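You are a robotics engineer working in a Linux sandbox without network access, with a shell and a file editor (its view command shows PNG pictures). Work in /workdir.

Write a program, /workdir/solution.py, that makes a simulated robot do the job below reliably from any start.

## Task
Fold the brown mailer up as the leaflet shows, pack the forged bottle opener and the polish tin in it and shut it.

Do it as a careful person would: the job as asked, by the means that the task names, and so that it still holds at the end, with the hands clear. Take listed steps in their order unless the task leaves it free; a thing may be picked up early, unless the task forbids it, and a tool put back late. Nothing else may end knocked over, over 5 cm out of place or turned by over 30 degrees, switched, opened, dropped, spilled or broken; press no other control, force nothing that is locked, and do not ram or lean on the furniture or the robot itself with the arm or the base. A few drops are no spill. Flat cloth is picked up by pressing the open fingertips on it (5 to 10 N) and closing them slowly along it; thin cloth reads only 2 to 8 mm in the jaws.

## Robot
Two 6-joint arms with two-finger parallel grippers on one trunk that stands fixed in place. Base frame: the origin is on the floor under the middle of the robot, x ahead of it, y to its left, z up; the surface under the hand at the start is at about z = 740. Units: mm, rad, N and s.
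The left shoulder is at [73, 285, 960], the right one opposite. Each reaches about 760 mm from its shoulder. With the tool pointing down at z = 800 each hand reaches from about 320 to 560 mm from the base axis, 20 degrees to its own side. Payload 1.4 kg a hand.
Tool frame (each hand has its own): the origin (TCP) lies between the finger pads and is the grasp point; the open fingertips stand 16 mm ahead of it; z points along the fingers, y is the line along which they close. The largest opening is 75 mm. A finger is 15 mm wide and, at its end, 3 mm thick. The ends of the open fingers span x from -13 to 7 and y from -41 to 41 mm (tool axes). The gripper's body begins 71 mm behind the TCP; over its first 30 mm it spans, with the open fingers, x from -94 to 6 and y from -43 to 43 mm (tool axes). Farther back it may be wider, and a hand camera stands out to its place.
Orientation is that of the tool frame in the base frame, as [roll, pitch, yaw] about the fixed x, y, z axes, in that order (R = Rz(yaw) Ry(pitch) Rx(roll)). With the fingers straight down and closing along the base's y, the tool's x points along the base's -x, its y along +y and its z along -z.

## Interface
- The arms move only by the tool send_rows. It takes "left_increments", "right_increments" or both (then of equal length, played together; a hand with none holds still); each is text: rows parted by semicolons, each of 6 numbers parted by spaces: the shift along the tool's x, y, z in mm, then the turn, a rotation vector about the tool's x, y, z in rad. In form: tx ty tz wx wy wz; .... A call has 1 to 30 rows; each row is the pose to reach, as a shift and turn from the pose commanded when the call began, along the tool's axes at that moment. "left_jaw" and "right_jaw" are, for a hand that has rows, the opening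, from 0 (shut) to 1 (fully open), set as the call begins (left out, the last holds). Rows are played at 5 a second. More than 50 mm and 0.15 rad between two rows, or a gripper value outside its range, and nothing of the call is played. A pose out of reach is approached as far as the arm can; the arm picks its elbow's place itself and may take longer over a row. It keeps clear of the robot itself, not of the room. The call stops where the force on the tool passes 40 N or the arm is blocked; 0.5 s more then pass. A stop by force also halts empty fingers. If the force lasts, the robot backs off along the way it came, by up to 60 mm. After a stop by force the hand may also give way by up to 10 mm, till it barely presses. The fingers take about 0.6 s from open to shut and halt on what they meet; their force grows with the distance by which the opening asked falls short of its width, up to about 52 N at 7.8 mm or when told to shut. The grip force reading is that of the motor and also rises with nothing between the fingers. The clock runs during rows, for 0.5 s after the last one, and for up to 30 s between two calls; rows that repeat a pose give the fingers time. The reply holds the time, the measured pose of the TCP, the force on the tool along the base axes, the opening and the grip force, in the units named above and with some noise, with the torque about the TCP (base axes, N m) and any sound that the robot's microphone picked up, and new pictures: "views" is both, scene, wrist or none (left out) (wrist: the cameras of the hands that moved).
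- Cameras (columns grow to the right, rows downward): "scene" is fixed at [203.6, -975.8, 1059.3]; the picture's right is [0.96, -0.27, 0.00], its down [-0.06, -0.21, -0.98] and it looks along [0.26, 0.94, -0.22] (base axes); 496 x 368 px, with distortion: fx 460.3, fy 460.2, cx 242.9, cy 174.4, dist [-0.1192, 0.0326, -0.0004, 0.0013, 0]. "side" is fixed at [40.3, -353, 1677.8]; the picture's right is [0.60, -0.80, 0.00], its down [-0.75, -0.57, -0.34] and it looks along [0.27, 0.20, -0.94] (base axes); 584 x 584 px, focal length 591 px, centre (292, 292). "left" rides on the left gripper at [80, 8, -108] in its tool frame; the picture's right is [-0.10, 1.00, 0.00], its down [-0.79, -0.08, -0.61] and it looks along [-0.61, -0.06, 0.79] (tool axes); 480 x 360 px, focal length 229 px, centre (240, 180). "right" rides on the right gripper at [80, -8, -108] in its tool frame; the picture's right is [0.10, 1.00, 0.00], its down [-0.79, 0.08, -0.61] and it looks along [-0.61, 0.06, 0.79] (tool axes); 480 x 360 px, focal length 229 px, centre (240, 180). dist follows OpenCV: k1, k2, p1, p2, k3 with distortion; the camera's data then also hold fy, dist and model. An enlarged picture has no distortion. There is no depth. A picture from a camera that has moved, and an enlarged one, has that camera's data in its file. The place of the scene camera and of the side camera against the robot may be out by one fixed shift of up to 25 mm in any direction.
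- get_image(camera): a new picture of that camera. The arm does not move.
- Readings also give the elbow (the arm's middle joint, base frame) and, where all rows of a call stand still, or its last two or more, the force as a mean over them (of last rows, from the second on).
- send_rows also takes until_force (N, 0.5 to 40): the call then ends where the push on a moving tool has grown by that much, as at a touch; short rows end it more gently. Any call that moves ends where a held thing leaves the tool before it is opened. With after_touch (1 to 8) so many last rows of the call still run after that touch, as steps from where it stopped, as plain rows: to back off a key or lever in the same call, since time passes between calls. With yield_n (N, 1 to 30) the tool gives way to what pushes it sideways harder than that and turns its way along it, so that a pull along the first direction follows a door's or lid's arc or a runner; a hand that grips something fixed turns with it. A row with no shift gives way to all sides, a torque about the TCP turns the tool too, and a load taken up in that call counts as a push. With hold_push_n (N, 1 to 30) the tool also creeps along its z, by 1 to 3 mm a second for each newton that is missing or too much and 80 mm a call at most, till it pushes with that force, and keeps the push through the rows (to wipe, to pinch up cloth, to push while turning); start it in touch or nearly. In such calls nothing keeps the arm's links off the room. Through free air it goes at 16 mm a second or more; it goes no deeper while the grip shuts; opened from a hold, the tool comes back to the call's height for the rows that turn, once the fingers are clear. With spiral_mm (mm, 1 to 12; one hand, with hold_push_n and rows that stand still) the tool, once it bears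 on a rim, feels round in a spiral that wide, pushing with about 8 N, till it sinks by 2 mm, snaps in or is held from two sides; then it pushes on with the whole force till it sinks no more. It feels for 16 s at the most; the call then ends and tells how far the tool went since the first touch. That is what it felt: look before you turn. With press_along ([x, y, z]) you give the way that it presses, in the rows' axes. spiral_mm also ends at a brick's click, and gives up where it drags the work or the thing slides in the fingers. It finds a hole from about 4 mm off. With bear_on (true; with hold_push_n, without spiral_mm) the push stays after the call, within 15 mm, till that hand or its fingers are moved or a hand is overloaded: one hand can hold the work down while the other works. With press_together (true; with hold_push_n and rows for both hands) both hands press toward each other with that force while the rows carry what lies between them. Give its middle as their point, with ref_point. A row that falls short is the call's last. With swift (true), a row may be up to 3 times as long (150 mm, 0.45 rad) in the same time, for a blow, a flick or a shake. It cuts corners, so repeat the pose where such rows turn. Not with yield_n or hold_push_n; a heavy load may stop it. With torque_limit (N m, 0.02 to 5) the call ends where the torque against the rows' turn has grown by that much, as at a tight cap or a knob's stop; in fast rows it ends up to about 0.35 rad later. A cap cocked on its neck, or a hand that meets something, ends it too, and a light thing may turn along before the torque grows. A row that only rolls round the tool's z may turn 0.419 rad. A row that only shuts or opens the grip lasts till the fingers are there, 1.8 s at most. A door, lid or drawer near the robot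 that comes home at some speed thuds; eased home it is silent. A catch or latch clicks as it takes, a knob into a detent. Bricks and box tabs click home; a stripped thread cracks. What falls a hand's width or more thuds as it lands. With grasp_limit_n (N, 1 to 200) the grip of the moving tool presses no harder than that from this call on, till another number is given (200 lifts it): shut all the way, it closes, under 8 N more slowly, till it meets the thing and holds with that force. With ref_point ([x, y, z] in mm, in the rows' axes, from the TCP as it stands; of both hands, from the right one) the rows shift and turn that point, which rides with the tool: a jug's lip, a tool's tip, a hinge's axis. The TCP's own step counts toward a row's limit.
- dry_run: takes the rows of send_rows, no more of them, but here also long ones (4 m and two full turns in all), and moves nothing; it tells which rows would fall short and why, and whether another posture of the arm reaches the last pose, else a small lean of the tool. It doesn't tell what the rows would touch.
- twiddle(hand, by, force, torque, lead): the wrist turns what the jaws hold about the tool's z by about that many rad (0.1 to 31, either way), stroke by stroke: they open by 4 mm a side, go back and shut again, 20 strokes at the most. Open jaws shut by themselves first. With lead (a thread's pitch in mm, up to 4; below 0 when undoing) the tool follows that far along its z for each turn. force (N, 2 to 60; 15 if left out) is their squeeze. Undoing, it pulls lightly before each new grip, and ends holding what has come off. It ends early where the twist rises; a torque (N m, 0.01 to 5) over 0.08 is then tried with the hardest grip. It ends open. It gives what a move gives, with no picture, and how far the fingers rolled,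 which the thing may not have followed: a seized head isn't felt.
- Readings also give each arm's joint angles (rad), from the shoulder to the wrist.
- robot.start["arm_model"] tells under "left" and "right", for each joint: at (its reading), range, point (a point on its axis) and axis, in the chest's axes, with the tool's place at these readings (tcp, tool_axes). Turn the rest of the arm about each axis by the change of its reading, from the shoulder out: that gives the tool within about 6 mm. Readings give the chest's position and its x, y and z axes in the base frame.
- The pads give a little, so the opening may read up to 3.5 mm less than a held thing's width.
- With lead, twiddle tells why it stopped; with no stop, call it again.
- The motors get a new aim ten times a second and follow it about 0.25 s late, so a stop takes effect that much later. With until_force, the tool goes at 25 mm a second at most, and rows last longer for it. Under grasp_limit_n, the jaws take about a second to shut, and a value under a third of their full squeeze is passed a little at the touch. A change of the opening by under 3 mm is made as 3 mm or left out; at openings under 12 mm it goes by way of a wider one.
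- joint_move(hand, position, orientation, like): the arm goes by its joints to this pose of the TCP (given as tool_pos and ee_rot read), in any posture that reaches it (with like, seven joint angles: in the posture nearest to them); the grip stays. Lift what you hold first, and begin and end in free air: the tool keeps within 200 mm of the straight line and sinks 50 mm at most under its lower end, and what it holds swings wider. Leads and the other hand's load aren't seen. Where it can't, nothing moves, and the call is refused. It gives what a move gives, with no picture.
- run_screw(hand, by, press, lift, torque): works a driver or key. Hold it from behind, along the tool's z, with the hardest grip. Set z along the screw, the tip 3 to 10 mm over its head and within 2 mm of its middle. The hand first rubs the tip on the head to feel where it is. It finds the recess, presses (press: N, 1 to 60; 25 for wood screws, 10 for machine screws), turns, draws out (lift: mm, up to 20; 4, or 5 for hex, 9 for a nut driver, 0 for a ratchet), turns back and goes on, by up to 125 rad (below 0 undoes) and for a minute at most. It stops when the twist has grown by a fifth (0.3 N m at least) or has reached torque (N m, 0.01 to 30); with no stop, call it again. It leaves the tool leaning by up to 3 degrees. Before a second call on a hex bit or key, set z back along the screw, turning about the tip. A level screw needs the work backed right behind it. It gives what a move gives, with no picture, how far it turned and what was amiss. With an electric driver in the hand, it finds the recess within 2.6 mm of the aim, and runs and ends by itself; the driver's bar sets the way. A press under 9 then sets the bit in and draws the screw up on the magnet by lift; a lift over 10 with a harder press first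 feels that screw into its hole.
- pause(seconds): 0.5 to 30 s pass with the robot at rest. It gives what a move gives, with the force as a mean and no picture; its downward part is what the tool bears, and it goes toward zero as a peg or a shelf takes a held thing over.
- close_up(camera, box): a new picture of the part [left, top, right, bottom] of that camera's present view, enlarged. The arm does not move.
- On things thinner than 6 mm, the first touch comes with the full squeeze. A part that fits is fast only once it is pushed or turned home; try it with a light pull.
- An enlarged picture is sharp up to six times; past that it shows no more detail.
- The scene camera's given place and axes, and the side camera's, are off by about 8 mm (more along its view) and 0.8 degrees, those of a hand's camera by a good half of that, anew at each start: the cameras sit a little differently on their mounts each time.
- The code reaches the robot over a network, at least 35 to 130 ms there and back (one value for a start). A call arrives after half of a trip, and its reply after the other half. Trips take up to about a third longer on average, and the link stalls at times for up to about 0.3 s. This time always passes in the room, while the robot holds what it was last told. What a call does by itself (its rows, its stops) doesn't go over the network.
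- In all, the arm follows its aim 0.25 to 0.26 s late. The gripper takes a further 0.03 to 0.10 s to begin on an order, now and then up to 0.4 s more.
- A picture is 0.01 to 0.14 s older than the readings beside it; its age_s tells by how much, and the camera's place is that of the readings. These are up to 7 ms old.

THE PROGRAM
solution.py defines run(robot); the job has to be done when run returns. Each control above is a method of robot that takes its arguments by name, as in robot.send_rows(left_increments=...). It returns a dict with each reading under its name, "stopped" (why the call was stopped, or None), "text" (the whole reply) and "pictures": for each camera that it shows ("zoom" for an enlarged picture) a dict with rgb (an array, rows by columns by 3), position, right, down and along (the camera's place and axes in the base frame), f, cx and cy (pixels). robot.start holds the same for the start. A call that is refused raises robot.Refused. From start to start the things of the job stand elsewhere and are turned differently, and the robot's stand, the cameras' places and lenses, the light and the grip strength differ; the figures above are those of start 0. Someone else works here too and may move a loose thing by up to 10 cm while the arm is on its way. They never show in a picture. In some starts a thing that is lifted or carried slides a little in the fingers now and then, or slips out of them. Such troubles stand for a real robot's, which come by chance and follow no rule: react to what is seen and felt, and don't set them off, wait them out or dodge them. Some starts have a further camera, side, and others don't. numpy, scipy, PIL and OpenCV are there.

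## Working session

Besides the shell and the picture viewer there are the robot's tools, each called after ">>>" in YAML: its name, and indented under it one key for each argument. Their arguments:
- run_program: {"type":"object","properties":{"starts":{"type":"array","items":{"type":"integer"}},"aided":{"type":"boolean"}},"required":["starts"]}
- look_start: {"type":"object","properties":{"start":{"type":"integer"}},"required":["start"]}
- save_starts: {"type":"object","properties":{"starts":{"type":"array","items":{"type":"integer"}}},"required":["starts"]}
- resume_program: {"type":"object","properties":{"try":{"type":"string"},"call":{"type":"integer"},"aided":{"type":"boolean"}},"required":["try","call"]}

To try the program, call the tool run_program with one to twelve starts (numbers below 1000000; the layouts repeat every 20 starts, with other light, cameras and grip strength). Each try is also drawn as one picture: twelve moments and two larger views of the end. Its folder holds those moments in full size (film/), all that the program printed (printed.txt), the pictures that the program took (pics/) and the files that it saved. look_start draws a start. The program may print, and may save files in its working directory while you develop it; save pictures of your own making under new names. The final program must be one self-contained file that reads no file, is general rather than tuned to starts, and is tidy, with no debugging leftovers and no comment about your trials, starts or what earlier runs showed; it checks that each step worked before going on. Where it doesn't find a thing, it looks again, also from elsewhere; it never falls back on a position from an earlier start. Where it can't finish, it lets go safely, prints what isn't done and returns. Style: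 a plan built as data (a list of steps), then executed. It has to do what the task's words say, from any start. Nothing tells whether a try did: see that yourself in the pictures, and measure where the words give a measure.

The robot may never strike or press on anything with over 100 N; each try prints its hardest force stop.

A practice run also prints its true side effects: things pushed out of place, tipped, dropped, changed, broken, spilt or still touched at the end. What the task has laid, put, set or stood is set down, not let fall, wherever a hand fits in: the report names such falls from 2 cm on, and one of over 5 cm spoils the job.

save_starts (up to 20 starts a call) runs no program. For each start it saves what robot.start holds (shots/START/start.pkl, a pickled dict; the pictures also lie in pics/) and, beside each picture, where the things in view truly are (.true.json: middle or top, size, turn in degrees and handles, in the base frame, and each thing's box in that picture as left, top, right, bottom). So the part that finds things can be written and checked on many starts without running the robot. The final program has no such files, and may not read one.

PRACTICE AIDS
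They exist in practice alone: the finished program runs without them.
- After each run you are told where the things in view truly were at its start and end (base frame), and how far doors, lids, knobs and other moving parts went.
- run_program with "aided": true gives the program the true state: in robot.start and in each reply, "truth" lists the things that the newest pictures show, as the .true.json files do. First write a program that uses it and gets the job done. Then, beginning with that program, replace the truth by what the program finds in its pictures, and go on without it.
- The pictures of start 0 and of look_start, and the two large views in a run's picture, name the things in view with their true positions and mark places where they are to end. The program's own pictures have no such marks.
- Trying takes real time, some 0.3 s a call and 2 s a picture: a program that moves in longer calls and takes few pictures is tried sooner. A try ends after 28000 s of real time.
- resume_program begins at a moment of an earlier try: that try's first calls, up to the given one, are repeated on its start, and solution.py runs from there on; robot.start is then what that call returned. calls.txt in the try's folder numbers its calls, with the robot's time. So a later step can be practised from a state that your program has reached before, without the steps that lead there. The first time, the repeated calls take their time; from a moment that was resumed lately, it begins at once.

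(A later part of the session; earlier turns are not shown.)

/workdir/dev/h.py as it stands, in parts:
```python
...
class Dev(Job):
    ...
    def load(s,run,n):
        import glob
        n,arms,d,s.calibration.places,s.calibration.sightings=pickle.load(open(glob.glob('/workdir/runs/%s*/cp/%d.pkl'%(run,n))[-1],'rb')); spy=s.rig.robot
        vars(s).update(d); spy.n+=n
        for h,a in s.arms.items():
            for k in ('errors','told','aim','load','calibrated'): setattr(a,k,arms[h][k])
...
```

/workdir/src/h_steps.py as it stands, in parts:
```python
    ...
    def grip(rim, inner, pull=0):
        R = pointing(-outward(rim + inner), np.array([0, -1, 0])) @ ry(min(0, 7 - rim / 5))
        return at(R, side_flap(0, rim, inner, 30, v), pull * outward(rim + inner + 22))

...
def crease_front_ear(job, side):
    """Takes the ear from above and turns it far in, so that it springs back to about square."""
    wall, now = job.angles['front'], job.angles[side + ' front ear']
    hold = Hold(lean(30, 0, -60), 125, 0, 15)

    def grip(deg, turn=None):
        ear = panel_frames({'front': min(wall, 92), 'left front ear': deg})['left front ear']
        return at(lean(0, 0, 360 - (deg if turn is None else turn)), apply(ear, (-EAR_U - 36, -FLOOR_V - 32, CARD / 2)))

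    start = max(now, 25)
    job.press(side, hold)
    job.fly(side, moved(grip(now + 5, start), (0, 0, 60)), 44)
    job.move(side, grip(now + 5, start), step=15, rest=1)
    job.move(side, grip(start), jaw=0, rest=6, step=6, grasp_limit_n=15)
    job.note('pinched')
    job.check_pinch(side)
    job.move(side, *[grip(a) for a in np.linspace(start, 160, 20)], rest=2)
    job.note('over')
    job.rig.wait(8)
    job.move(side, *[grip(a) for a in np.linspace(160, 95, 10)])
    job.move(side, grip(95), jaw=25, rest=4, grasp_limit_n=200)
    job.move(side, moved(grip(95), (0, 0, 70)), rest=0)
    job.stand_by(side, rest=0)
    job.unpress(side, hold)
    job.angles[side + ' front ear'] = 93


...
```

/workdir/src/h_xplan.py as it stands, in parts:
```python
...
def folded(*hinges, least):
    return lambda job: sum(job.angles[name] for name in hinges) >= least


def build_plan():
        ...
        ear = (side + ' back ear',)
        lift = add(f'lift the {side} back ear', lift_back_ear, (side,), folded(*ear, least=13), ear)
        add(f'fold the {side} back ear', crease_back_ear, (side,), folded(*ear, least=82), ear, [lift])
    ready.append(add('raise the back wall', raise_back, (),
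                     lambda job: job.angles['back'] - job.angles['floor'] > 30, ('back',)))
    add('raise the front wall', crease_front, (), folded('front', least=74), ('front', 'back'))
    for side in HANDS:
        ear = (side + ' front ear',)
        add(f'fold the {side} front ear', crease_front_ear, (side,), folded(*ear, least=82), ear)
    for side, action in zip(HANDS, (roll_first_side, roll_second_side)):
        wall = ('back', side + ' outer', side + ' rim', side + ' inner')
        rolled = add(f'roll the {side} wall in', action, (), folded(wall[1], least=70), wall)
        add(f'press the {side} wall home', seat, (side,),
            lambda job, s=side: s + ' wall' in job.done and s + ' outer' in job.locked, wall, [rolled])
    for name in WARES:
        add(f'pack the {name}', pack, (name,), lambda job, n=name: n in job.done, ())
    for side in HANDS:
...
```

```bash
cd /workdir && cat src/h_awares.py src/h_asurvey.py
```

```text
# ---------------------------------------------------------------- the wares

Ware = namedtuple('Ware', 'hand width newtons half_length R place')
WARES = {'opener': Ware('right', 18, 200, 50, lean(10, -15, 0), (0, 22)),
         'tin': Ware('left', 49, 30, 0, lean(0, -20, 270), (0, -19))}
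LOW_CARRY, HIGH_CARRY = 20, 70
HAND_BODY = np.vstack(gripper_parts(0)[4:])
GRIP_LEANS = [(0, 0), (15, 0), (-15, 0), (0, 14), (0, -14), (15, 14), (15, -14), (28, 0), (-24, 0), (28, 14), (28, -14),
              (38, 0), (0, 20), (0, -20), (0, 25), (0, -25), (25, 25), (25, -25), (43, 0), (47, 0)]
OVER_TRAY = at(lean(0, -12, 180), (-25, -10, 150))
PARKING = [(x, y) for y in (375, 430, 330) for x in (390, 450, 330, 270)]


def locate(job, name):
    """Looks for a ware in the tray, and then on the table from one place after another."""
    hand = WARES[name].hand
    if job.locked:
        job.rig.fly({hand: job.goal(hand, OVER_TRAY)[0]}, {hand: 75}, rest=2, look=True, grasp_limit_n=200)
        inside_tray = in_tray(name, job.rig.views()[0], job.arms[hand].camera(), job.box)
        job.stand_by(hand, rest=0)
        if inside_tray:
            job.done.add(name)
            return
    for place in WARE_SURVEY:
        for view in views_from(job, place, [hand]):
            found = find_ware(name, view, job.arms[hand].camera(view.q))
            if found:
                job.things[name] = min(found, key=lambda T: np.linalg.norm(T[:2, 3] - job.box[:2, 3]))
                return
    raise Failed(f'the {name} is not to be seen')


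def grip_at(R, place, height=0.0, width=20):
    return tip(R, (place[0], place[1], TABLE_Z + 1.5 + height), NO_PUSH, width)


def hover(R, place):
    """Where the hand's camera sees the whole of a ware that it is about to take."""
    T = grip_at(R, place)[0] @ shift(x=15, z=-65)
    return shift(z=max(35, TABLE_Z + 135 - apply(T, (80, 0, -108))[2])) @ T


def off_plate(T):
    """Whether a hand at this pose keeps clear of the robot's own plate."""
    points = apply(T, HAND_BODY)
    return np.hypot(np.maximum(points[:, 0] - 160, 0), np.maximum(points[:, 2] - 856, 0)).min() > 25


def can_pose(arm, T):
    return off_plate(T) and apply(T, HAND_BODY)[:, 2].min() > TABLE_Z + 9 and arm.joints_for(T) is not None


def can_take(arm, R, place):
    return all(can_pose(arm, T) for T in (grip_at(R, place)[0], grip_at(R, place, 35)[0], hover(R, place)))


def bearing_of(R):
    return np.degrees(np.arctan2(R[1, 0], R[0, 0]))


def grips(job, name, lies, R):
    """The ways in which a hand that leans like R, turned about the upright, can take a ware: the easiest first."""
    arm, (x, y, yaw) = job.arms[WARES[name].hand], place_of(lies)
    bearings = (yaw, yaw + 180) if name == 'opener' else range(0, 360, 20)
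    found = [turned for turned in (rz(bearing - bearing_of(R)) @ R for bearing in bearings)
             if can_take(arm, turned, (x, y))]
    return sorted(found, key=lambda turned: abs(arm.joints_for(grip_at(turned, (x, y))[0])[5]))


def route(arm, R, start, R_end, end):
    """A low way from one grip to another on which the hand only turns about the upright, or None."""
    short, s = wrap(bearing_of(R_end) - bearing_of(R)), np.linspace(0, 1, 13)
    early, late = np.minimum(2 * s, 1), np.maximum(2 * s - 1, 0)
    for turn in (short, short - 360 * np.sign(short)):
        for gone, turned in ((s, s), (early, late), (late, early)):
            way = [grip_at(rz(turn * t) @ R, start[:2] + g * (end[:2] - start[:2]), LOW_CARRY) for g, t in zip(gone, turned)]
            if all(can_pose(arm, T) for T, _ in way):
                return way
    return None


def packing_way(job, name, lies):
    """The grip and the low way by which a ware gets beside the tray, or None."""
    ware, box = WARES[name], job.box if job.locked else job.tray
    R_end, beside = box[:3, :3] @ ware.R, apply(box, (-205 * SIDE[ware.hand], -15, 0))
    ways = ((R, route(job.arms[ware.hand], R, lies[:3, 3], R_end, beside)) for R in grips(job, name, lies, R_end))
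    return next((way for way in ways if way[1]), None)


def room_from(name, lies, points):
    along, across, _ = apply(inv(lies), points).T
    return np.hypot(np.maximum(np.abs(along) - WARES[name].half_length, 0), across).min()


def in_the_way(job, name, lies, room=45):
    """Whether a ware that lies there is in the way of the blank or the fingers."""
    start, way = place_of(job.box @ shift(*MIDDLE)), way_home(job)
    work = [on_table(x, 0, -90) for x in np.linspace(job.home[0, 3], job.tray[0, 3], 5)]
    swept = [on_table(*(start + way * (s, s, t))) @ shift(*-MIDDLE)
             for s in np.linspace(0, 1, 7) for t in np.linspace(0, 1, 2 + int(abs(way[2]) / 8))]
    fingers = [(u, v, 0) for u in (-255, 255) for v in (-40, 0, 40)]
    points = np.vstack([apply(box, FLAT_POINTS[::3]) for box in work + swept] + [apply(box, fingers) for box in work])
    return room_from(name, lies, points) < room


def parking_way(job, name, lies):
    """The grip and the low way by which a ware gets to a free place from which it can be packed, or part of the way."""
    ware, (x, y, yaw) = WARES[name], place_of(lies)
    arm = job.arms[ware.hand]
    takes = [R for along, across in GRIP_LEANS for R in grips(job, name, lies, lean(along, across, 0))][:8]
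    spots = [np.array([px, py * SIDE[ware.hand]]) for px, py in PARKING if px > job.front + 80]
    places = [on_table(*spot, yaw + turn) for spot in spots for turn in (0, 40, -40, 80, -80)]
    free = (place for room in (62, 48) for place in places if np.abs(twist(inv(lies) @ place)).max() > 25
            and not in_the_way(job, name, place, room) and packing_way(job, name, place))
    nearer = (on_table(*((x, y) + 90 * unit(spot - (x, y))), yaw) for spot in spots)
    nearer = (place for place in nearer if room_from(name, place, apply(job.box, FLAT_POINTS)) > 35)
    for place in chained(free, nearer) if takes else ():
        for R in takes:
            R_end = place[:3, :3] @ lies[:3, :3].T @ R
            way = can_take(arm, R_end, place[:2, 3]) and route(arm, R, lies[:3, 3], R_end, place[:3, 3])
            if way:
                return R, way
    return None


def is_parked(job, name):
    lies = job.things.get(name)
    return name in job.done or lies is not None and not in_the_way(job, name, lies) and bool(packing_way(job, name, lies))


def check_held(job, name):
    if abs(job.arms[WARES[name].hand].width - WARES[name].width) > 8:
        job.carrying = None
        raise Failed(f'the {name} is not in the hand')


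def pick_up(job, name, plan_way):
    """Hovers over a ware till it is seen where it was thought to be, takes it and carries it along the planned way."""
    ware, rig = WARES[name], job.rig
    hand, opening = ware.hand, min(75, ware.width + 30)
    for _ in range(4):
        lies = job.things[name]
        planned = plan_way(job, name, lies)
        if not planned:
            raise Failed(f'the {name} cannot be taken where it lies')
        rig.fly({hand: hover(planned[0], lies[:2, 3])}, {hand: 75}, rest=2, look=True, grasp_limit_n=200)
        found = [T for T in find_ware(name, rig.views()[0], job.arms[hand].camera())
                 if np.linalg.norm(T[:2, 3] - lies[:2, 3]) < 150]
        if not found:
            locate(job, name)
            continue
        job.things[name] = found[0]
        turn = wrap(place_of(found[0])[2] - place_of(lies)[2], 180) if name == 'opener' else 0
        if np.linalg.norm(found[0][:2, 3] - lies[:2, 3]) < 20 and abs(turn) < 12:
            break
    else:
        raise Failed(f'the {name} is not where it was seen')
    start, (R, way) = found[0][:2, 3], planned
    R = rz(turn) @ R if can_take(job.arms[hand], rz(turn) @ R, start) else R
    rig.move({hand: [grip_at(R, start, 35)]}, {hand: opening}, rest=0)
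    rig.move({hand: [grip_at(R, start, 8, opening)]}, step=15, rest=0)
    rig.bear({hand: grip_at(R, start, -1.5, opening)[0]}, 5)
    rig.move({hand: [grip_at(R, start, 0, opening)]}, rest=0)
    for width in (ware.width + 19, ware.width + 9):
        rig.move({hand: [(grip_at(R, start, 0, width)[0], -UP)]}, {hand: width}, rest=2)
    rig.move({hand: [grip_at(R, start, 0, ware.width)]}, {hand: 0}, rest=6, grasp_limit_n=ware.newtons)
    rig.still_jaws(hand)
    job.note('gripped', pt=apply(inv(job.box), (*start, 750)), size=300)
    del job.things[name]
    check_held(job, name)
    job.carrying = hand
    rig.move({hand: [grip_at(R, start, LOW_CARRY)]}, step=10, rest=0)
    rig.move({hand: way[1:]}, rest=0)
    check_held(job, name)
    return way[-1][0][:3, :3]


def set_down(job, name, R, place, height):
    hand, rig = WARES[name].hand, job.rig
    width = WARES[name].width
    rig.move({hand: [grip_at(R, place, height + 12, width)]}, step=12, rest=0)
    rig.bear({hand: grip_at(R, place, height, width)[0]}, 3, 6)
    rig.move({hand: [grip_at(R, place, height, width)]}, rest=0)
    job.note('set', pt=apply(inv(job.box), (*place[:2], 750)), size=300)
    check_held(job, name)
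    job.carrying = None
    rig.move({hand: [grip_at(R, place, height + 1, width + 10)]}, {hand: width + 10}, rest=4, grasp_limit_n=200)
    rig.move({hand: [backed(grip_at(R, place, height), 35), shift(z=height) @ hover(R, place)]}, step=15, rest=0)


def park(job, name):
    """Puts a ware aside, out of the way of the folding."""
    arm = job.arms[WARES[name].hand]
    R = pick_up(job, name, parking_way)
    set_down(job, name, R, apply(arm.tool(arm.aim), (0, 0, TIP)), 0)


def pack(job, name):
    ware = WARES[name]
    R = pick_up(job, name, packing_way)
    beside, place = apply(job.box, (-205 * SIDE[ware.hand], -15, 0)), apply(job.box, (*ware.place, 0))
    job.rig.move({ware.hand: [grip_at(R, beside, HIGH_CARRY), grip_at(R, place, HIGH_CARRY)]}, rest=0)
    check_held(job, name)
    set_down(job, name, R, place, CARD)


# ---------------------------------------------------------------- looking round
# Poses of the left hand as x, y, height over the table, and its turn inward, pitch and roll.

BLANK_SURVEY = [(300, 230, 280, 35, 5, 0), (380, 230, 240, 80, 0, 0), (400, 260, 280, 30, 15, 0), (270, 200, 260, 70, -10, 0)]
WARE_SURVEY = [(290, 300, 260, 0, 0, 0), (430, 290, 260, 0, 15, 0), (290, 300, 250, 0, -22, 0),
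               (360, 400, 270, -25, 10, 0), (380, 180, 270, 0, 10, 0), (330, 330, 270, 70, 0, 0)]
CLOSE_SURVEY = [(0, 150, 130, 60, 0, 0), (40, 130, 110, 110, 10, -10), (0, 140, 100, 20, -5, 30),
                (20, 140, 120, 0, 25, 0), (-20, 170, 90, 65, -18, 20), (-40, 150, 110, -30, 10, 20),
                (20, 130, 120, 70, 30, -25), (0, 130, 90, 45, 0, 0)]


def views_from(job, place, hands=HANDS, middle=(0, 0)):
    x, y, height, turn, pitch, roll = place
    poses = {h: pose(rz(-SIDE[h] * turn) @ ry(-pitch) @ rx(-SIDE[h] * roll) @ DOWN,
                     (middle[0] + x, middle[1] + SIDE[h] * y, TABLE_Z + height)) for h in hands}
    poses = {h: T for h, T in poses.items() if job.arms[h].joints_for(T) is not None}
    if not poses:
        return []
    job.rig.fly(poses, dict.fromkeys(poses, 75), rest=2, look=True)
    return job.rig.views()


def find_blank(job):
    """Finds the flat blank, and from where it lies the room that the table offers."""
    for place in BLANK_SURVEY:
        found = []
        for view in views_from(job, place):
            camera = job.arms[view.hand].camera(view.q)
            box, score = search_blank(view, camera)
            fit = box is not None and fit_camera(view, inv(box) @ camera, 30)
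            if fit:
                found.append((score, box, view, fit))
        if len(found) == 2 and abs(wrap(place_of(found[0][1])[2] - place_of(found[1][1])[2])) < 15:
            break
    else:
        raise Failed('the blank is not to be seen')
    job.box = between(found[0][1], found[1][1], 0.5)
    return [(view, fit) for _, _, view, fit in found]


def calibrate(job):
    """Learns both arms' errors from close views of the blank, which must lie still meanwhile."""
    calibration = job.calibration
    before = len(calibration.sightings), len(calibration.places), {h: a.errors for h, a in job.arms.items()}
    first = find_blank(job)
    calibration.places.append(place_of(job.box))
    for view, fit in first:
        calibration.add(view, *fit)
    middle = apply(job.box, (0, 40, 0))
    for place in CLOSE_SURVEY[:8 if before[1] else 5]:
        calibration.solve()
        for view in views_from(job, place, middle=(np.clip(middle[0], 300, 430), 0.7 * middle[1])):
            fit = fit_camera(view, inv(on_table(*calibration.places[-1])) @ job.arms[view.hand].camera(view.q), 20)
            if fit:
                calibration.add(view, *fit)
    calibration.solve()
    job.box = on_table(*calibration.places[-1])
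    for arm in job.arms.values():
        arm.calibrated = True
    if not before[1]:
        reach = apply(job.box, FLAT_POINTS)[:, 0]
        job.front = reach.min()
        job.home = on_table(np.clip(reach.max() - 240, 288, 305), 0, -90)
        job.tray = on_table(np.clip(reach.max() - 255, 390, 410), 0, -90)
    then = job.box
    job.look()
    if np.abs(twist(inv(then) @ job.box)).max() > 6:
        del calibration.sightings[before[0]:], calibration.places[before[1]:]
        for hand, errors in before[2].items():
            job.arms[hand].errors = errors
        raise Failed('the blank has moved meanwhile')
```

```bash
cd /workdir && python3 - <<'EOF'
import pickle,numpy as np
np.set_printoptions(precision=2,suppress=True,linewidth=150)
L=pickle.load(open('runs/093_start0/log.pkl','rb'))
for i in list(range(34,40))+list(range(98,106)):
    r=L[i][2]; print(i,np.array(r['left_joint angles']),r['left_contact_force'],r['left_moment'],r['left_tool_pos'])
print([j['range'] for j in L[0][2]['arm_model']['left']['joints']] if 'joints' in L[0][2]['arm_model']['left'] else L[0][2]['arm_model']['left'].keys())
print(L[38][2]['text'][:700])
EOF
```

```text
34 [ 0.91  0.84  0.    1.53  0.7   1.58 -0.94] [0.1, 0.4, 12.9] [0.01, 0.1, 0.08] [348.5, -8.3, 760.5]
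35 [ 0.85  0.72  0.    1.77  0.57  1.58 -0.88] [0.8, -7.3, 17.7] [0.05, 0.05, -0.02] [338.6, 34.6, 759.3]
36 [ 0.78  0.59  0.    2.    0.43  1.57 -0.82] [2.5, -8.4, 17.8] [0.02, 0.13, -0.01] [326.8, 81.9, 759.5]
37 [ 0.73  0.49  0.    2.18  0.34  1.57 -0.78] [3.4, -8.1, 17.3] [0.0, 0.1, -0.03] [311.5, 116.0, 759.7]
38 [ 0.7   0.45  0.    2.24  0.29  1.58 -0.76] [0.2, -1.3, 9.9] [0.0, 0.11, -0.02] [312.1, 127.4, 762.6]
39 [ 0.7   0.45  0.    2.24  0.29  1.58 -0.76] [0.7, -0.3, 8.6] [0.01, 0.12, -0.03] [312.0, 127.3, 762.6]
98 [ 0.92  0.65  0.    1.88  0.55  1.58 -0.8 ] [0.0, -0.2, 6.0] [-0.03, 0.07, 0.02] [300.8, 37.9, 761.2]
99 [ 0.92  0.66  0.    1.88  0.55  1.57 -0.8 ] [-0.9, 1.0, 11.7] [0.04, 0.1, 0.0] [300.3, 38.0, 760.4]
100 [ 0.88  0.6   0.    1.99  0.47  1.57 -0.79] [-0.7, -8.5, 17.9] [0.09, 0.05, -0.01] [298.0, 59.4, 759.2]
101 [ 0.82  0.51  0.    2.14  0.37  1.55 -0.8 ] [0.8, -9.3, 18.0] [0.02, 0.14, 0.01] [296.4, 89.8, 759.9]
102 [ 0.78  0.46  0.    2.23  0.32  1.55 -0.8 ] [0.8, -8.9, 19.2] [-0.07, 0.13, 0.05] [293.6, 107.4, 760.1]
103 [ 0.79  0.45  0.    2.24  0.3   1.57 -0.8 ] [3.3, -8.6, 17.8] [0.02, 0.16, 0.0] [292.7, 107.1, 760.4]
104 [ 0.8   0.45  0.    2.25  0.29  1.57 -0.8 ] [4.9, -7.7, 15.8] [-0.01, 0.12, -0.03] [292.3, 106.7, 760.6]
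105 [ 0.8   0.35  0.    2.07  0.65  1.59 -0.78] [1.1, -1.6, -2.7] [0.02, 0.0, -0.03] [294.7, 107.2, 821.6]
dict_keys(['at', 'range', 'point', 'axis', 'slides', 'tcp', 'tool_axes'])
t: 77.5
left_tool_pos: [312.1, 127.4, 762.6]
left_ee_rot: [3.019, 0.115, 1.671]
left_contact_force: [0.2, -1.3, 9.9]
left_moment: [0.0, 0.11, -0.02]
left_width: 0.2
left_finger_force: 0.5
left_joint angles: [0.705, 0.445, 0.0, 2.241, 0.288, 1.58, -0.761]
left_elbow: [161.9, 213.0, 1198.0]
right_tool_pos: [441.6, -164.9, 761.0]
right_ee_rot: [3.117, -0.073, -1.927]
right_contact_force: [5.6, 1.8, -0.1]
right_moment: [-0.05, 0.01, 0.03]
right_width: 0.0
right_finger_force: 33.6
right_joint angles: [0.431, 0.92, 0.0, 1.396, 0.894, 1.604, -0.782]
right_elbow: [269.1, -204.0, 1120.1]
left joints allow a turn about the tool's z of: [1.222, -2.967]
right joints allow a turn about the tool's z of: [
```

```bash
cd /workdir && python3 - <<'EOF'
import pickle,numpy as np,glob
np.set_printoptions(precision=2,suppress=True,linewidth=150)
L=pickle.load(open('runs/093_start0/log.pkl','rb'))
print(L[0][2]['arm_model']['left']['range'])
print(L[38][1]['left_increments'])
print(L[38][2]['text'][700:1500])
for d in sorted(glob.glob('runs/093*')):
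    L=pickle.load(open(d+'/log.pkl','rb')); q=np.array([[r[2][h+'_joint angles'] for h in('left','right')] for r in L]); print(d,q[:,:,3].max(0),[L[i][3] for i in q[:,:,3].argmax(0)])
EOF
grep -n -i "limit\|RANGE\|def joint_room" -A2 src/a_geo.py | head -30
```

```text
[[-2.58309, 3.01942], [-1.53589, 2.05949], [0.0, 0.0], [0.03491, 3.05433], [-1.53589, 1.53589], [0.03491, 3.10669], [-2.05949, 2.05949]]
9.896 -2.785 0.076 -0.00114 0.00026 -0.03087; 19.563 -5.058 0.074 -0.00232 0.00057 -0.06175; 29.044 -7.289 0.076 -0.00356 0.00091 -0.09262; 29.044 -7.289 0.076 -0.00356 0.00091 -0.09262
2.967, -1.222]
chest position: [-0.2, 0.1, 959.9]
chest axes: [[1.0, 0.0, 0.0001], [0.0, 1.0, 0.0], [-0.0001, 0.0, 1.0]]
stops so far: 1, the hardest at 40 N
stopped in row 4 (left hand): the force on the tool passed its limit at 40 N (the readings are from after the stop); the commanded pose is now the measured one
147:def ik(hand, T, q=(0.3, 0.7, 1.3, 1.0, 1.57, 0.0), limited=True):
148-    """Joint angles near q for a tool pose, and how far they fall short of it."""
149-    q = np.array(q, float)
150:    for _ in range(40):
151-        frames, axes, points = chain(hand, q)
152-        M = frames[-1] @ TOOL_ZERO
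--
159:        if limited:
160-            q = np.clip(q, JOINT_LOW, JOINT_HIGH)
161-    return q, np.linalg.norm(e)
--
164:def joint_room(q):
165-    return np.minimum(q - JOINT_LOW, JOINT_HIGH - q).min()
166-Traceback (most recent call last):
  File "<stdin>", line 8, in <module>
KeyError: 'left_joint angles'
```

```bash
cd /workdir && python3 - <<'EOF'
p='src/h_steps.py'; s=open(p).read()
s=s.replace("np.linspace(start, 160, 20)","np.linspace(start, 150, 19)").replace("np.linspace(160, 95, 10)","np.linspace(150, 89, 10)").replace("grip(95)","grip(89)").replace("job.angles[side + ' front ear'] = 93","job.angles[side + ' front ear'] = 89")
open(p,'w').write(s)
p='src/h_xplan.py'; s=open(p).read()
s=s.replace("crease_front_ear, (side,), folded(*ear, least=82)","crease_front_ear, (side,), folded(*ear, least=76)")
open(p,'w').write(s)
EOF
./mk.sh dev/all.py
```

```text
(no output)
```

>>> run_program:
  starts: [0,1,3,5,6,8,9,11,12,13,18,19]
  aided: true

```text
start 0: the program ran to its end; ended at 1049 s after 510 calls; force stops 0; side effects: none; picture: runs/094_start0/film.png
truly, at the start (base frame, mm): brown mailer middle [262.0, -146.0, 741.0], turned -121.0 degrees; forged bottle opener middle [541.0, -354.0, 750.0], turned -134.0 degrees; brown mailer inside top [266.0, -148.0, 743.0], turned -121.0 degrees; polish tin middle [397.0, 161.0, 750.0], turned -173.0 degrees; brown mailer left front ear middle [254.0, -2.0, 741.0], turned to -0.0 degrees (shut 90.0, open 0.0); brown mailer left wall top middle [342.0, -13.0, 741.0], turned to 0.0 degrees (shut 90.0, open 0.0); brown mailer left outer wall middle [326.0, -39.0, 741.0], turned to -0.0 degrees (shut 90.0, open 0.0); brown mailer left inner wall middle [357.0, 12.0, 741.0],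 turned to 0.0 degrees (shut 90.0, open 0.0); brown mailer front wall middle [191.0, -104.0, 741.0], turned to 0.0 degrees (shut 90.0, open 0.0); brown mailer left back ear middle [394.0, -85.0, 741.0], turned to 0.0 degrees (shut 90.0, open 0.0); brown mailer back wall middle [334.0, -189.0, 741.0], turned to -0.0 degrees (shut 90.0, open 0.0); brown mailer left lid wing middle [459.0, -140.0, 741.0], turned to 0.0 degrees (shut 90.0, open 0.0); brown mailer right inner wall middle [168.0, -305.0, 741.0], turned to 0.0 degrees (shut 90.0, open 0.0); brown mailer right back ear middle [271.0, -291.0, 741.0], turned to 0.0 degrees (shut 90.0, open 0.0); brown mailer right wall top middle [183.0, -279.0, 741.0], turned to 0.0 degrees (shut 90.0, open 0.0); brown mailer lid middle [404.0, -231.0, 741.0], turned to -0.0 degrees (shut 90.0, open 0.0)
truly, at the end (base frame, mm): brown mailer middle [402.0, -11.0, 741.0], turned -90.0 degrees; forged bottle opener middle [423.0, -11.0, 753.0], turned -90.0 degrees; brown mailer inside top [406.0, -11.0, 743.0], turned -90.0 degrees; polish tin middle [380.0, -11.0, 753.0], turned 167.0 degrees; brown mailer left wall top middle [402.0, 84.0, 795.0], turned to 90.5 degrees (shut 90.0, open 0.0); brown mailer right wall top middle [401.0, -107.0, 795.0], turned to 87.8 degrees (shut 90.0, open 0.0); brown mailer left front ear middle [370.0, 84.0, 767.0], turned to 89.5 degrees (shut 90.0, open 0.0); brown mailer left outer wall middle [402.0, 87.0, 768.0], turned to 89.5 degrees (shut 90.0, open 0.0); brown mailer right outer wall middle [401.0, -110.0, 768.0], turned to 89.5 degrees (shut 90.0, open 0.0); brown mailer left lid wing middle [402.0, 75.0, 773.0], turned to 91.4 degrees (shut 90.0, open 0.0); brown mailer left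 inner wall middle [402.0, 80.0, 768.0], turned to 88.7 degrees (shut 90.0, open 0.0); brown mailer right lid wing middle [401.0, -98.0, 773.0], turned to 92.2 degrees (shut 90.0, open 0.0); brown mailer right inner wall middle [401.0, -103.0, 769.0], turned to 91.4 degrees (shut 90.0, open 0.0); brown mailer left back ear middle [434.0, 84.0, 766.0], turned to 89.5 degrees (shut 90.0, open 0.0); brown mailer right back ear middle [432.0, -107.0, 766.0], turned to 89.5 degrees (shut 90.0, open 0.0); brown mailer lid middle [402.0, -11.0, 792.0], turned to 91.1 degrees (shut 90.0, open 0.0)
truly, parts that move: brown mailer left front ear turns from 90 (shut) to 0 (open) degrees: -0 at the start, -6.5 to 149.6 on the way, 89.5 at the end; brown mailer left wall top turns from 90 (shut) to 0 (open) degrees: 0 at the start, -0.4 to 98 on the way, 90.5 at the end; brown mailer left outer wall turns from 90 (shut) to 0 (open) degrees: -0 at the start, -0.2 to 90.5 on the way, 89.5 at the end; brown mailer left inner wall turns from 90 (shut) to 0 (open) degrees: 0 at the start, 0 to 106.2 on the way, 88.7 at the end; brown mailer front wall turns from 90 (shut) to 0 (open) degrees: 0 at the start, 0 to 139.1 on the way, 89.2 at the end; brown mailer left back ear turns from 90 (shut) to 0 (open) degrees: 0 at the start, 0 to 154.2 on the way, 89.5 at the end; brown mailer back wall turns from 90 (shut) to 0 (open) degrees: -0 at the start, -0.4 to 91.5 on the way, 91.3 at the end; brown mailer left lid wing turns from 90 (shut) to 0 (open) degrees: 0 at the start, -1.6 to 154 on the way, 91.4 at the end

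start 1: the program ran to its end; ended at 1197 s after 488 calls; force stops 0; side effects: none; picture: runs/094_start1/film.png
truly, at the start (base frame, mm): brown mailer middle [429.0, 12.0, 741.0], turned -115.0 degrees; forged bottle opener middle [604.0, -256.0, 750.0], turned 82.0 degrees; brown mailer inside top [433.0, 11.0, 743.0], turned -115.0 degrees; polish tin middle [615.0, 225.0, 750.0], turned -121.0 degrees; brown mailer left front ear middle [405.0, 155.0, 741.0], turned to -0.0 degrees (shut 90.0, open 0.0); brown mailer right inner wall middle [352.0, -155.0, 741.0], turned to 0.0 degrees (shut 90.0, open 0.0); brown mailer left inner wall middle [506.0, 180.0, 741.0], turned to 0.0 degrees (shut 90.0, open 0.0); brown mailer left wall top middle [494.0, 153.0, 741.0], turned to 0.0 degrees (shut 90.0, open 0.0); brown mailer right wall top middle [364.0, -128.0, 741.0], turned to 0.0 degrees (shut 90.0, open 0.0); brown mailer left outer wall middle [482.0, 126.0, 741.0], turned to -0.0 degrees (shut 90.0, open 0.0)
truly, at the end (base frame, mm): brown mailer middle [273.0, -98.0, 741.0], turned -70.0 degrees; forged bottle opener middle [289.0, -90.0, 753.0], turned 115.0 degrees; brown mailer inside top [277.0, -97.0, 743.0], turned -70.0 degrees; polish tin middle [369.0, 8.0, 750.0], turned -127.0 degrees; brown mailer right lid wing middle [343.0, -185.0, 847.0], turned to 0.1 degrees (shut 90.0, open 0.0); brown mailer tuck flap middle [281.0, -95.0, 919.0], turned to 1.4 degrees (shut 90.0, open 0.0); brown mailer right wall top middle [306.0, -187.0, 794.0], turned to 92.2 degrees (shut 90.0, open 0.0); brown mailer right back ear middle [335.0, -176.0, 766.0], turned to 89.5 degrees (shut 90.0, open 0.0); brown mailer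 lid middle [307.0, -86.0, 846.0], turned to 19.5 degrees (shut 90.0, open 0.0); brown mailer right outer wall middle [307.0, -191.0, 768.0], turned to 89.5 degrees (shut 90.0, open 0.0); brown mailer right inner wall middle [305.0, -184.0, 768.0], turned to 87.0 degrees (shut 90.0, open 0.0); brown mailer right front ear middle [276.0, -198.0, 767.0], turned to 89.5 degrees (shut 90.0, open 0.0); brown mailer back wall middle [326.0, -79.0, 768.0], turned to 91.1 degrees (shut 90.0, open 0.0); brown mailer front wall middle [220.0, -118.0, 768.0], turned to 89.5 degrees (shut 90.0, open 0.0); brown mailer left lid wing middle [264.0, 10.0, 845.0], turned to 22.5 degrees (shut 90.0, open 0.0); brown mailer left wall top middle [240.0, -9.0, 794.0], turned to 95.0 degrees (shut 90.0, open 0.0)
truly, parts that move: brown mailer left front ear turns from 90 (shut) to 0 (open) degrees: -0 at the start, -5.5 to 150.1 on the way, 89.5 at the end; brown mailer right inner wall turns from 90 (shut) to 0 (open) degrees: 0 at the start, -0.2 to 110.3 on the way, 87 at the end; brown mailer left inner wall turns from 90 (shut) to 0 (open) degrees: 0 at the start, -0.7 to 108.8 on the way, 85.3 at the end; brown mailer left wall top turns from 90 (shut) to 0 (open) degrees: 0 at the start, -0.3 to 95.7 on the way, 95 at the end; brown mailer right wall top turns from 90 (shut) to 0 (open) degrees: 0 at the start, -0.2 to 98.9 on the way, 92.2 at the end; brown mailer left outer wall turns from 90 (shut) to 0 (open) degrees: -0 at the start, -0.2 to 90.7 on the way, 89.5 at the end; brown mailer right outer wall turns from 90 (shut) to 0 (open) degrees: -0 at the start, -0.2 to 90.5 on the way, 89.5 at the end; brown mailer right front ear turns from 90 (shut) to 0 (open) degrees: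 -0 at the start, -5.5 to 150.7 on the way, 89.5 at the end

start 3: the program ran to its end; ended at 1080 s after 543 calls; force stops 2, the hardest at 40 N; side effects: none; picture: runs/094_start3/film.png
truly, at the start (base frame, mm): brown mailer middle [386.0, -96.0, 741.0], turned -91.0 degrees; forged bottle opener middle [577.0, -291.0, 750.0], turned 169.0 degrees; brown mailer inside top [390.0, -97.0, 743.0], turned -91.0 degrees; polish tin middle [527.0, 222.0, 750.0], turned 143.0 degrees; brown mailer right inner wall middle [382.0, -281.0, 741.0], turned to 0.0 degrees (shut 90.0, open 0.0); brown mailer right wall top middle [383.0, -251.0, 741.0], turned to 0.0 degrees (shut 90.0, open 0.0); brown mailer right front ear middle [302.0, -215.0, 741.0], turned to -0.0 degrees (shut 90.0, open 0.0); brown mailer right outer wall middle [384.0, -221.0, 741.0], turned to -0.0 degrees (shut 90.0, open 0.0); brown mailer left inner wall middle [389.0, 88.0, 741.0], turned to 0.0 degrees (shut 90.0, open 0.0)
truly, at the end (base frame, mm): brown mailer middle [394.0, 6.0, 741.0], turned -90.0 degrees; forged bottle opener middle [393.0, -373.0, 750.0], turned 168.0 degrees; brown mailer inside top [398.0, 6.0, 743.0], turned -90.0 degrees; polish tin middle [373.0, 57.0, 753.0], turned 168.0 degrees; brown mailer right lid wing middle [398.0, -80.0, 824.0], turned to 92.4 degrees (shut 90.0, open 0.0); brown mailer left lid wing middle [397.0, 93.0, 824.0], turned to 90.7 degrees (shut 90.0, open 0.0); brown mailer right wall top middle [394.0, -89.0, 794.0], turned to 90.6 degrees (shut 90.0, open 0.0); brown mailer left wall top middle [393.0, 102.0, 795.0], turned to 84.2 degrees (shut 90.0, open 0.0); brown mailer right front ear middle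 [362.0, -89.0, 767.0], turned to 89.5 degrees (shut 90.0, open 0.0); brown mailer left front ear middle [362.0, 101.0, 767.0], turned to 89.5 degrees (shut 90.0, open 0.0); brown mailer right outer wall middle [394.0, -92.0, 768.0], turned to 89.5 degrees (shut 90.0, open 0.0); brown mailer left outer wall middle [393.0, 105.0, 768.0], turned to 89.5 degrees (shut 90.0, open 0.0); brown mailer right inner wall middle [394.0, -85.0, 768.0], turned to 88.7 degrees (shut 90.0, open 0.0); brown mailer left inner wall middle [393.0, 98.0, 769.0], turned to 94.9 degrees (shut 90.0, open 0.0); brown mailer right back ear middle [425.0, -89.0, 766.0], turned to 89.5 degrees (shut 90.0, open 0.0); brown mailer left back ear middle [425.0, 102.0, 766.0], turned to 89.5 degrees (shut 90.0, open 0.0)
truly, parts that move: brown mailer right inner wall turns from 90 (shut) to 0 (open) degrees: 0 at the start, -0.2 to 109.9 on the way, 88.7 at the end; brown mailer right wall top turns from 90 (shut) to 0 (open) degrees: 0 at the start, -0.4 to 98.3 on the way, 90.6 at the end; brown mailer right front ear turns from 90 (shut) to 0 (open) degrees: -0 at the start, -5.2 to 150.2 on the way, 89.5 at the end; brown mailer right outer wall turns from 90 (shut) to 0 (open) degrees: -0 at the start, -0.2 to 90.5 on the way, 89.5 at the end; brown mailer left inner wall turns from 90 (shut) to 0 (open) degrees: 0 at the start, -0.7 to 111.5 on the way, 94.9 at the end; brown mailer front wall turns from 90 (shut) to 0 (open) degrees: 0 at the start, 0 to 138.4 on the way, 89.8 at the end; brown mailer right back ear turns from 90 (shut) to 0 (open) degrees: 0 at the start, 0 to 156.9 on the way, 89.5 at the end; brown mailer left wall top turns from 90 (shut) to 0 (open) degrees: 0 at the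 start, -0.3 to 96.4 on the way, 84.2 at the end

start 5: the program ran to its end; ended at 928 s after 477 calls; force stops 0; side effects: none; picture: runs/094_start5/film.png
truly, at the start (base frame, mm): brown mailer middle [343.0, 93.0, 741.0], turned -121.0 degrees; forged bottle opener middle [511.0, -217.0, 750.0], turned -103.0 degrees; brown mailer inside top [346.0, 91.0, 743.0], turned -121.0 degrees; polish tin middle [476.0, 359.0, 750.0], turned 33.0 degrees; brown mailer left front ear middle [333.0, 238.0, 741.0], turned to -0.0 degrees (shut 90.0, open 0.0); brown mailer right inner wall middle [249.0, -65.0, 741.0], turned to 0.0 degrees (shut 90.0, open 0.0); brown mailer left inner wall middle [437.0, 251.0, 741.0], turned to 0.0 degrees (shut 90.0, open 0.0); brown mailer right lid wing middle [431.0, -83.0, 741.0], turned to 0.0 degrees (shut 90.0, open 0.0); brown mailer right back ear middle [352.0, -52.0, 741.0], turned to 0.0 degrees (shut 90.0, open 0.0); brown mailer left wall top middle [422.0, 226.0, 741.0], turned to 0.0 degrees (shut 90.0, open 0.0); brown mailer right wall top middle [263.0, -40.0, 741.0], turned to 0.0 degrees (shut 90.0, open 0.0)
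truly, at the end (base frame, mm): brown mailer middle [394.0, -3.0, 741.0], turned -92.0 degrees; forged bottle opener middle [390.0, -370.0, 750.0], turned -105.0 degrees; brown mailer inside top [398.0, -3.0, 743.0], turned -92.0 degrees; polish tin middle [476.0, 359.0, 750.0], turned 33.0 degrees; brown mailer right inner wall middle [388.0, -178.0, 764.0], turned to 17.2 degrees (shut 90.0, open 0.0); brown mailer left wall top middle [398.0, 129.0, 786.0], turned to 45.0 degrees (shut 90.0, open 0.0); brown mailer left inner wall middle [397.0, 105.0, 799.0], turned to 61.5 degrees (shut 90.0, open 0.0); brown mailer right wall top middle [389.0, -157.0, 744.0], turned to 28.3 degrees (shut 90.0, open 0.0); brown mailer right front ear middle [356.0, -98.0, 770.0], turned to 87.9 degrees (shut 90.0, open 0.0); brown mailer left front ear middle [362.0, 94.0, 770.0], turned to 87.4 degrees (shut 90.0, open 0.0); brown mailer left outer wall middle [398.0, 112.0, 762.0], turned to 50.1 degrees (shut 90.0, open 0.0); brown mailer right outer wall middle [390.0, -128.0, 742.0], turned to 0.4 degrees (shut 90.0, open 0.0); brown mailer right back ear middle [445.0, -100.0, 777.0], turned to 89.2 degrees (shut 90.0, open 0.0); brown mailer right lid wing middle [519.0, -113.0, 824.0], turned to 0.2 degrees (shut 90.0, open 0.0); brown mailer left back ear middle [451.0, 90.0, 777.0], turned to 89.5 degrees (shut 90.0, open 0.0); brown mailer left lid wing middle [511.0, 83.0, 836.0], turned to 80.9 degrees (shut 90.0, open 0.0)
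truly, parts that move: brown mailer left front ear turns from 90 (shut) to 0 (open) degrees: -0 at the start, -5 to 150.5 on the way, 87.4 at the end; brown mailer right inner wall turns from 90 (shut) to 0 (open) degrees: 0 at the start, -0.5 to 41.7 on the way, 17.2 at the end; brown mailer left inner wall turns from 90 (shut) to 0 (open) degrees: 0 at the start, 0 to 111.6 on the way, 61.5 at the end; brown mailer right lid wing turns from 90 (shut) to 0 (open) degrees: 0 at the start, 0 to 0.4 on the way, 0.2 at the end; brown mailer right back ear turns from 90 (shut) to 0 (open) degrees: 0 at the start, 0 to 152.3 on the way, 89.2 at the end; brown mailer left wall top turns from 90 (shut) to 0 (open) degrees: 0 at the start, -0.3 to 92.5 on the way, 45 at the end; brown mailer right wall top turns from 90 (shut) to 0 (open) degrees: 0 at the start, -0.2 to 61.7 on the way, 28.3 at the end; brown mailer front wall turns from 90 (shut) to 0 (open) degrees: 0 at the start, 0 to 138.2 on the way, 82.5 at the end

start 6: the program ran to its end; ended at 1282 s after 648 calls; force stops 0; side effects: none; picture: runs/094_start6/film.png
truly, at the start (base frame, mm): brown mailer middle [508.0, 122.0, 741.0], turned 79.0 degrees; forged bottle opener middle [523.0, -261.0, 750.0], turned -133.0 degrees; brown mailer inside top [504.0, 123.0, 743.0], turned 79.0 degrees; polish tin middle [617.0, 431.0, 750.0], turned -136.0 degrees; brown mailer right lid wing middle [366.0, 258.0, 741.0], turned to 0.0 degrees (shut 90.0, open 0.0); brown mailer right back ear middle [451.0, 255.0, 741.0], turned to 0.0 degrees (shut 90.0, open 0.0); brown mailer right inner wall middle [544.0, 303.0, 741.0], turned to 0.0 degrees (shut 90.0, open 0.0); brown mailer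 right wall top middle [538.0, 274.0, 741.0], turned to 0.0 degrees (shut 90.0, open 0.0)
truly, at the end (base frame, mm): brown mailer middle [384.0, 4.0, 741.0], turned -92.0 degrees; forged bottle opener middle [402.0, 2.0, 753.0], turned -91.0 degrees; brown mailer inside top [388.0, 4.0, 743.0], turned -92.0 degrees; polish tin middle [361.0, 5.0, 753.0], turned -157.0 degrees; brown mailer right lid wing middle [385.0, -83.0, 825.0], turned to 90.0 degrees (shut 90.0, open 0.0); brown mailer left lid wing middle [391.0, 91.0, 825.0], turned to 90.1 degrees (shut 90.0, open 0.0); brown mailer right wall top middle [381.0, -91.0, 795.0], turned to 86.8 degrees (shut 90.0, open 0.0); brown mailer left wall top middle [387.0, 99.0, 794.0], turned to 92.6 degrees (shut 90.0, open 0.0); brown mailer right front ear middle [349.0, -90.0, 767.0], turned to 89.5 degrees (shut 90.0, open 0.0); brown mailer right outer wall middle [380.0, -94.0, 768.0], turned to 89.5 degrees (shut 90.0, open 0.0); brown mailer left front ear middle [355.0, 100.0, 767.0], turned to 89.5 degrees (shut 90.0, open 0.0); brown mailer right inner wall middle [381.0, -87.0, 769.0], turned to 92.4 degrees (shut 90.0, open 0.0); brown mailer left outer wall middle [387.0, 103.0, 768.0], turned to 89.5 degrees (shut 90.0, open 0.0); brown mailer left inner wall middle [387.0, 95.0, 768.0], turned to 86.6 degrees (shut 90.0, open 0.0); brown mailer right back ear middle [412.0, -92.0, 766.0], turned to 89.5 degrees (shut 90.0, open 0.0); brown mailer tuck flap middle [349.0, 5.0, 865.0], turned to 85.4 degrees (shut 90.0, open 0.0)
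truly, parts that move: brown mailer right lid wing turns from 90 (shut) to 0 (open) degrees: 0 at the start, 0 to 151.2 on the way, 90 at the end; brown mailer right back ear turns from 90 (shut) to 0 (open) degrees: 0 at the start, 0 to 155.3 on the way, 89.5 at the end; brown mailer right inner wall turns from 90 (shut) to 0 (open) degrees: 0 at the start, -0.5 to 110.7 on the way, 92.4 at the end; brown mailer right wall top turns from 90 (shut) to 0 (open) degrees: 0 at the start, -0.3 to 98.6 on the way, 86.8 at the end; brown mailer tuck flap turns from 90 (shut) to 0 (open) degrees: -0 at the start, -2.1 to 149.5 on the way, 85.4 at the end; brown mailer lid turns from 90 (shut) to 0 (open) degrees: -0 at the start, -6.1 to 69.3 on the way, 38.9 at the end; brown mailer back wall turns from 90 (shut) to 0 (open) degrees: -0 at the start, -0 to 91.5 on the way, 91.3 at the end; brown mailer left lid wing turns from 90 (shut) to 0 (open) degrees: 0 at the start, 0 to 152 on the way, 90.1 at the end

start 8: the program ran to its end; ended at 1157 s after 549 calls; force stops 1, the hardest at 40 N; side effects: none; picture: runs/094_start8/film.png
truly, at the start (base frame, mm): brown mailer middle [374.0, 99.0, 741.0], turned -58.0 degrees; forged bottle opener middle [540.0, -219.0, 750.0], turned 145.0 degrees; brown mailer inside top [378.0, 101.0, 743.0], turned -58.0 degrees; polish tin middle [710.0, 210.0, 750.0], turned 165.0 degrees; brown mailer left outer wall middle [307.0, 204.0, 741.0], turned to -0.0 degrees (shut 90.0, open 0.0); brown mailer left wall top middle [291.0, 229.0, 741.0], turned to 0.0 degrees (shut 90.0, open 0.0); brown mailer left back ear middle [379.0, 243.0, 741.0], turned to 0.0 degrees (shut 90.0, open 0.0); brown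 mailer left inner wall middle [276.0, 254.0, 741.0], turned to 0.0 degrees (shut 90.0, open 0.0); brown mailer left front ear middle [241.0, 156.0, 741.0], turned to -0.0 degrees (shut 90.0, open 0.0); brown mailer back wall middle [445.0, 143.0, 741.0], turned to -0.0 degrees (shut 90.0, open 0.0); brown mailer left lid wing middle [457.0, 277.0, 741.0], turned to 0.0 degrees (shut 90.0, open 0.0); brown mailer front wall middle [305.0, 54.0, 741.0], turned to 0.0 degrees (shut 90.0, open 0.0); brown mailer lid middle [513.0, 187.0, 741.0], turned to -0.0 degrees (shut 90.0, open 0.0); brown mailer right outer wall middle [441.0, -7.0, 741.0], turned to -0.0 degrees (shut 90.0, open 0.0); brown mailer right back ear middle [507.0, 41.0, 741.0], turned to 0.0 degrees (shut 90.0, open 0.0); brown mailer tuck flap middle [579.0, 228.0, 741.0], turned to -0.0 degrees (shut 90.0, open 0.0)
truly, at the end (base frame, mm): brown mailer middle [387.0, -13.0, 741.0], turned -93.0 degrees; forged bottle opener middle [403.0, -15.0, 753.0], turned -92.0 degrees; brown mailer inside top [391.0, -13.0, 743.0], turned -93.0 degrees; polish tin middle [362.0, -12.0, 753.0], turned -178.0 degrees; brown mailer right lid wing middle [421.0, -102.0, 851.0], turned to 89.5 degrees (shut 90.0, open 0.0); brown mailer left lid wing middle [431.0, 71.0, 851.0], turned to 92.4 degrees (shut 90.0, open 0.0); brown mailer right wall top middle [382.0, -108.0, 795.0], turned to 86.8 degrees (shut 90.0, open 0.0); brown mailer left wall top middle [393.0, 82.0, 794.0], turned to 92.0 degrees (shut 90.0, open 0.0); brown mailer left front ear middle [361.0, 84.0, 767.0], turned to 89.5 degrees (shut 90.0, open 0.0); brown mailer right front ear middle [350.0, -106.0, 767.0], turned to 89.5 degrees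 (shut 90.0, open 0.0); brown mailer right outer wall middle [382.0, -111.0, 768.0], turned to 89.5 degrees (shut 90.0, open 0.0); brown mailer left outer wall middle [393.0, 85.0, 768.0], turned to 89.5 degrees (shut 90.0, open 0.0); brown mailer right inner wall middle [382.0, -104.0, 769.0], turned to 92.4 degrees (shut 90.0, open 0.0); brown mailer left inner wall middle [393.0, 78.0, 768.0], turned to 87.2 degrees (shut 90.0, open 0.0); brown mailer right back ear middle [414.0, -110.0, 767.0], turned to 89.5 degrees (shut 90.0, open 0.0); brown mailer left back ear middle [425.0, 80.0, 767.0], turned to 89.5 degrees (shut 90.0, open 0.0)
truly, parts that move: brown mailer left outer wall turns from 90 (shut) to 0 (open) degrees: -0 at the start, -0.3 to 90.5 on the way, 89.5 at the end; brown mailer left wall top turns from 90 (shut) to 0 (open) degrees: 0 at the start, -0.2 to 93.9 on the way, 92 at the end; brown mailer left back ear turns from 90 (shut) to 0 (open) degrees: 0 at the start, 0 to 156.2 on the way, 89.5 at the end; brown mailer left inner wall turns from 90 (shut) to 0 (open) degrees: 0 at the start, 0 to 110.7 on the way, 87.2 at the end; brown mailer left front ear turns from 90 (shut) to 0 (open) degrees: -0 at the start, -4.8 to 150.5 on the way, 89.5 at the end; brown mailer back wall turns from 90 (shut) to 0 (open) degrees: -0 at the start, -0 to 90.4 on the way, 90.1 at the end; brown mailer left lid wing turns from 90 (shut) to 0 (open) degrees: 0 at the start, 0 to 155.6 on the way, 92.4 at the end; brown mailer front wall turns from 90 (shut) to 0 (open) degrees: 0 at the start, 0 to 138.1 on the way, 89.6 at the end

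start 9: the program ran to its end; ended at 1124 s after 546 calls; force stops 0; side effects: none; picture: runs/094_start9/film.png
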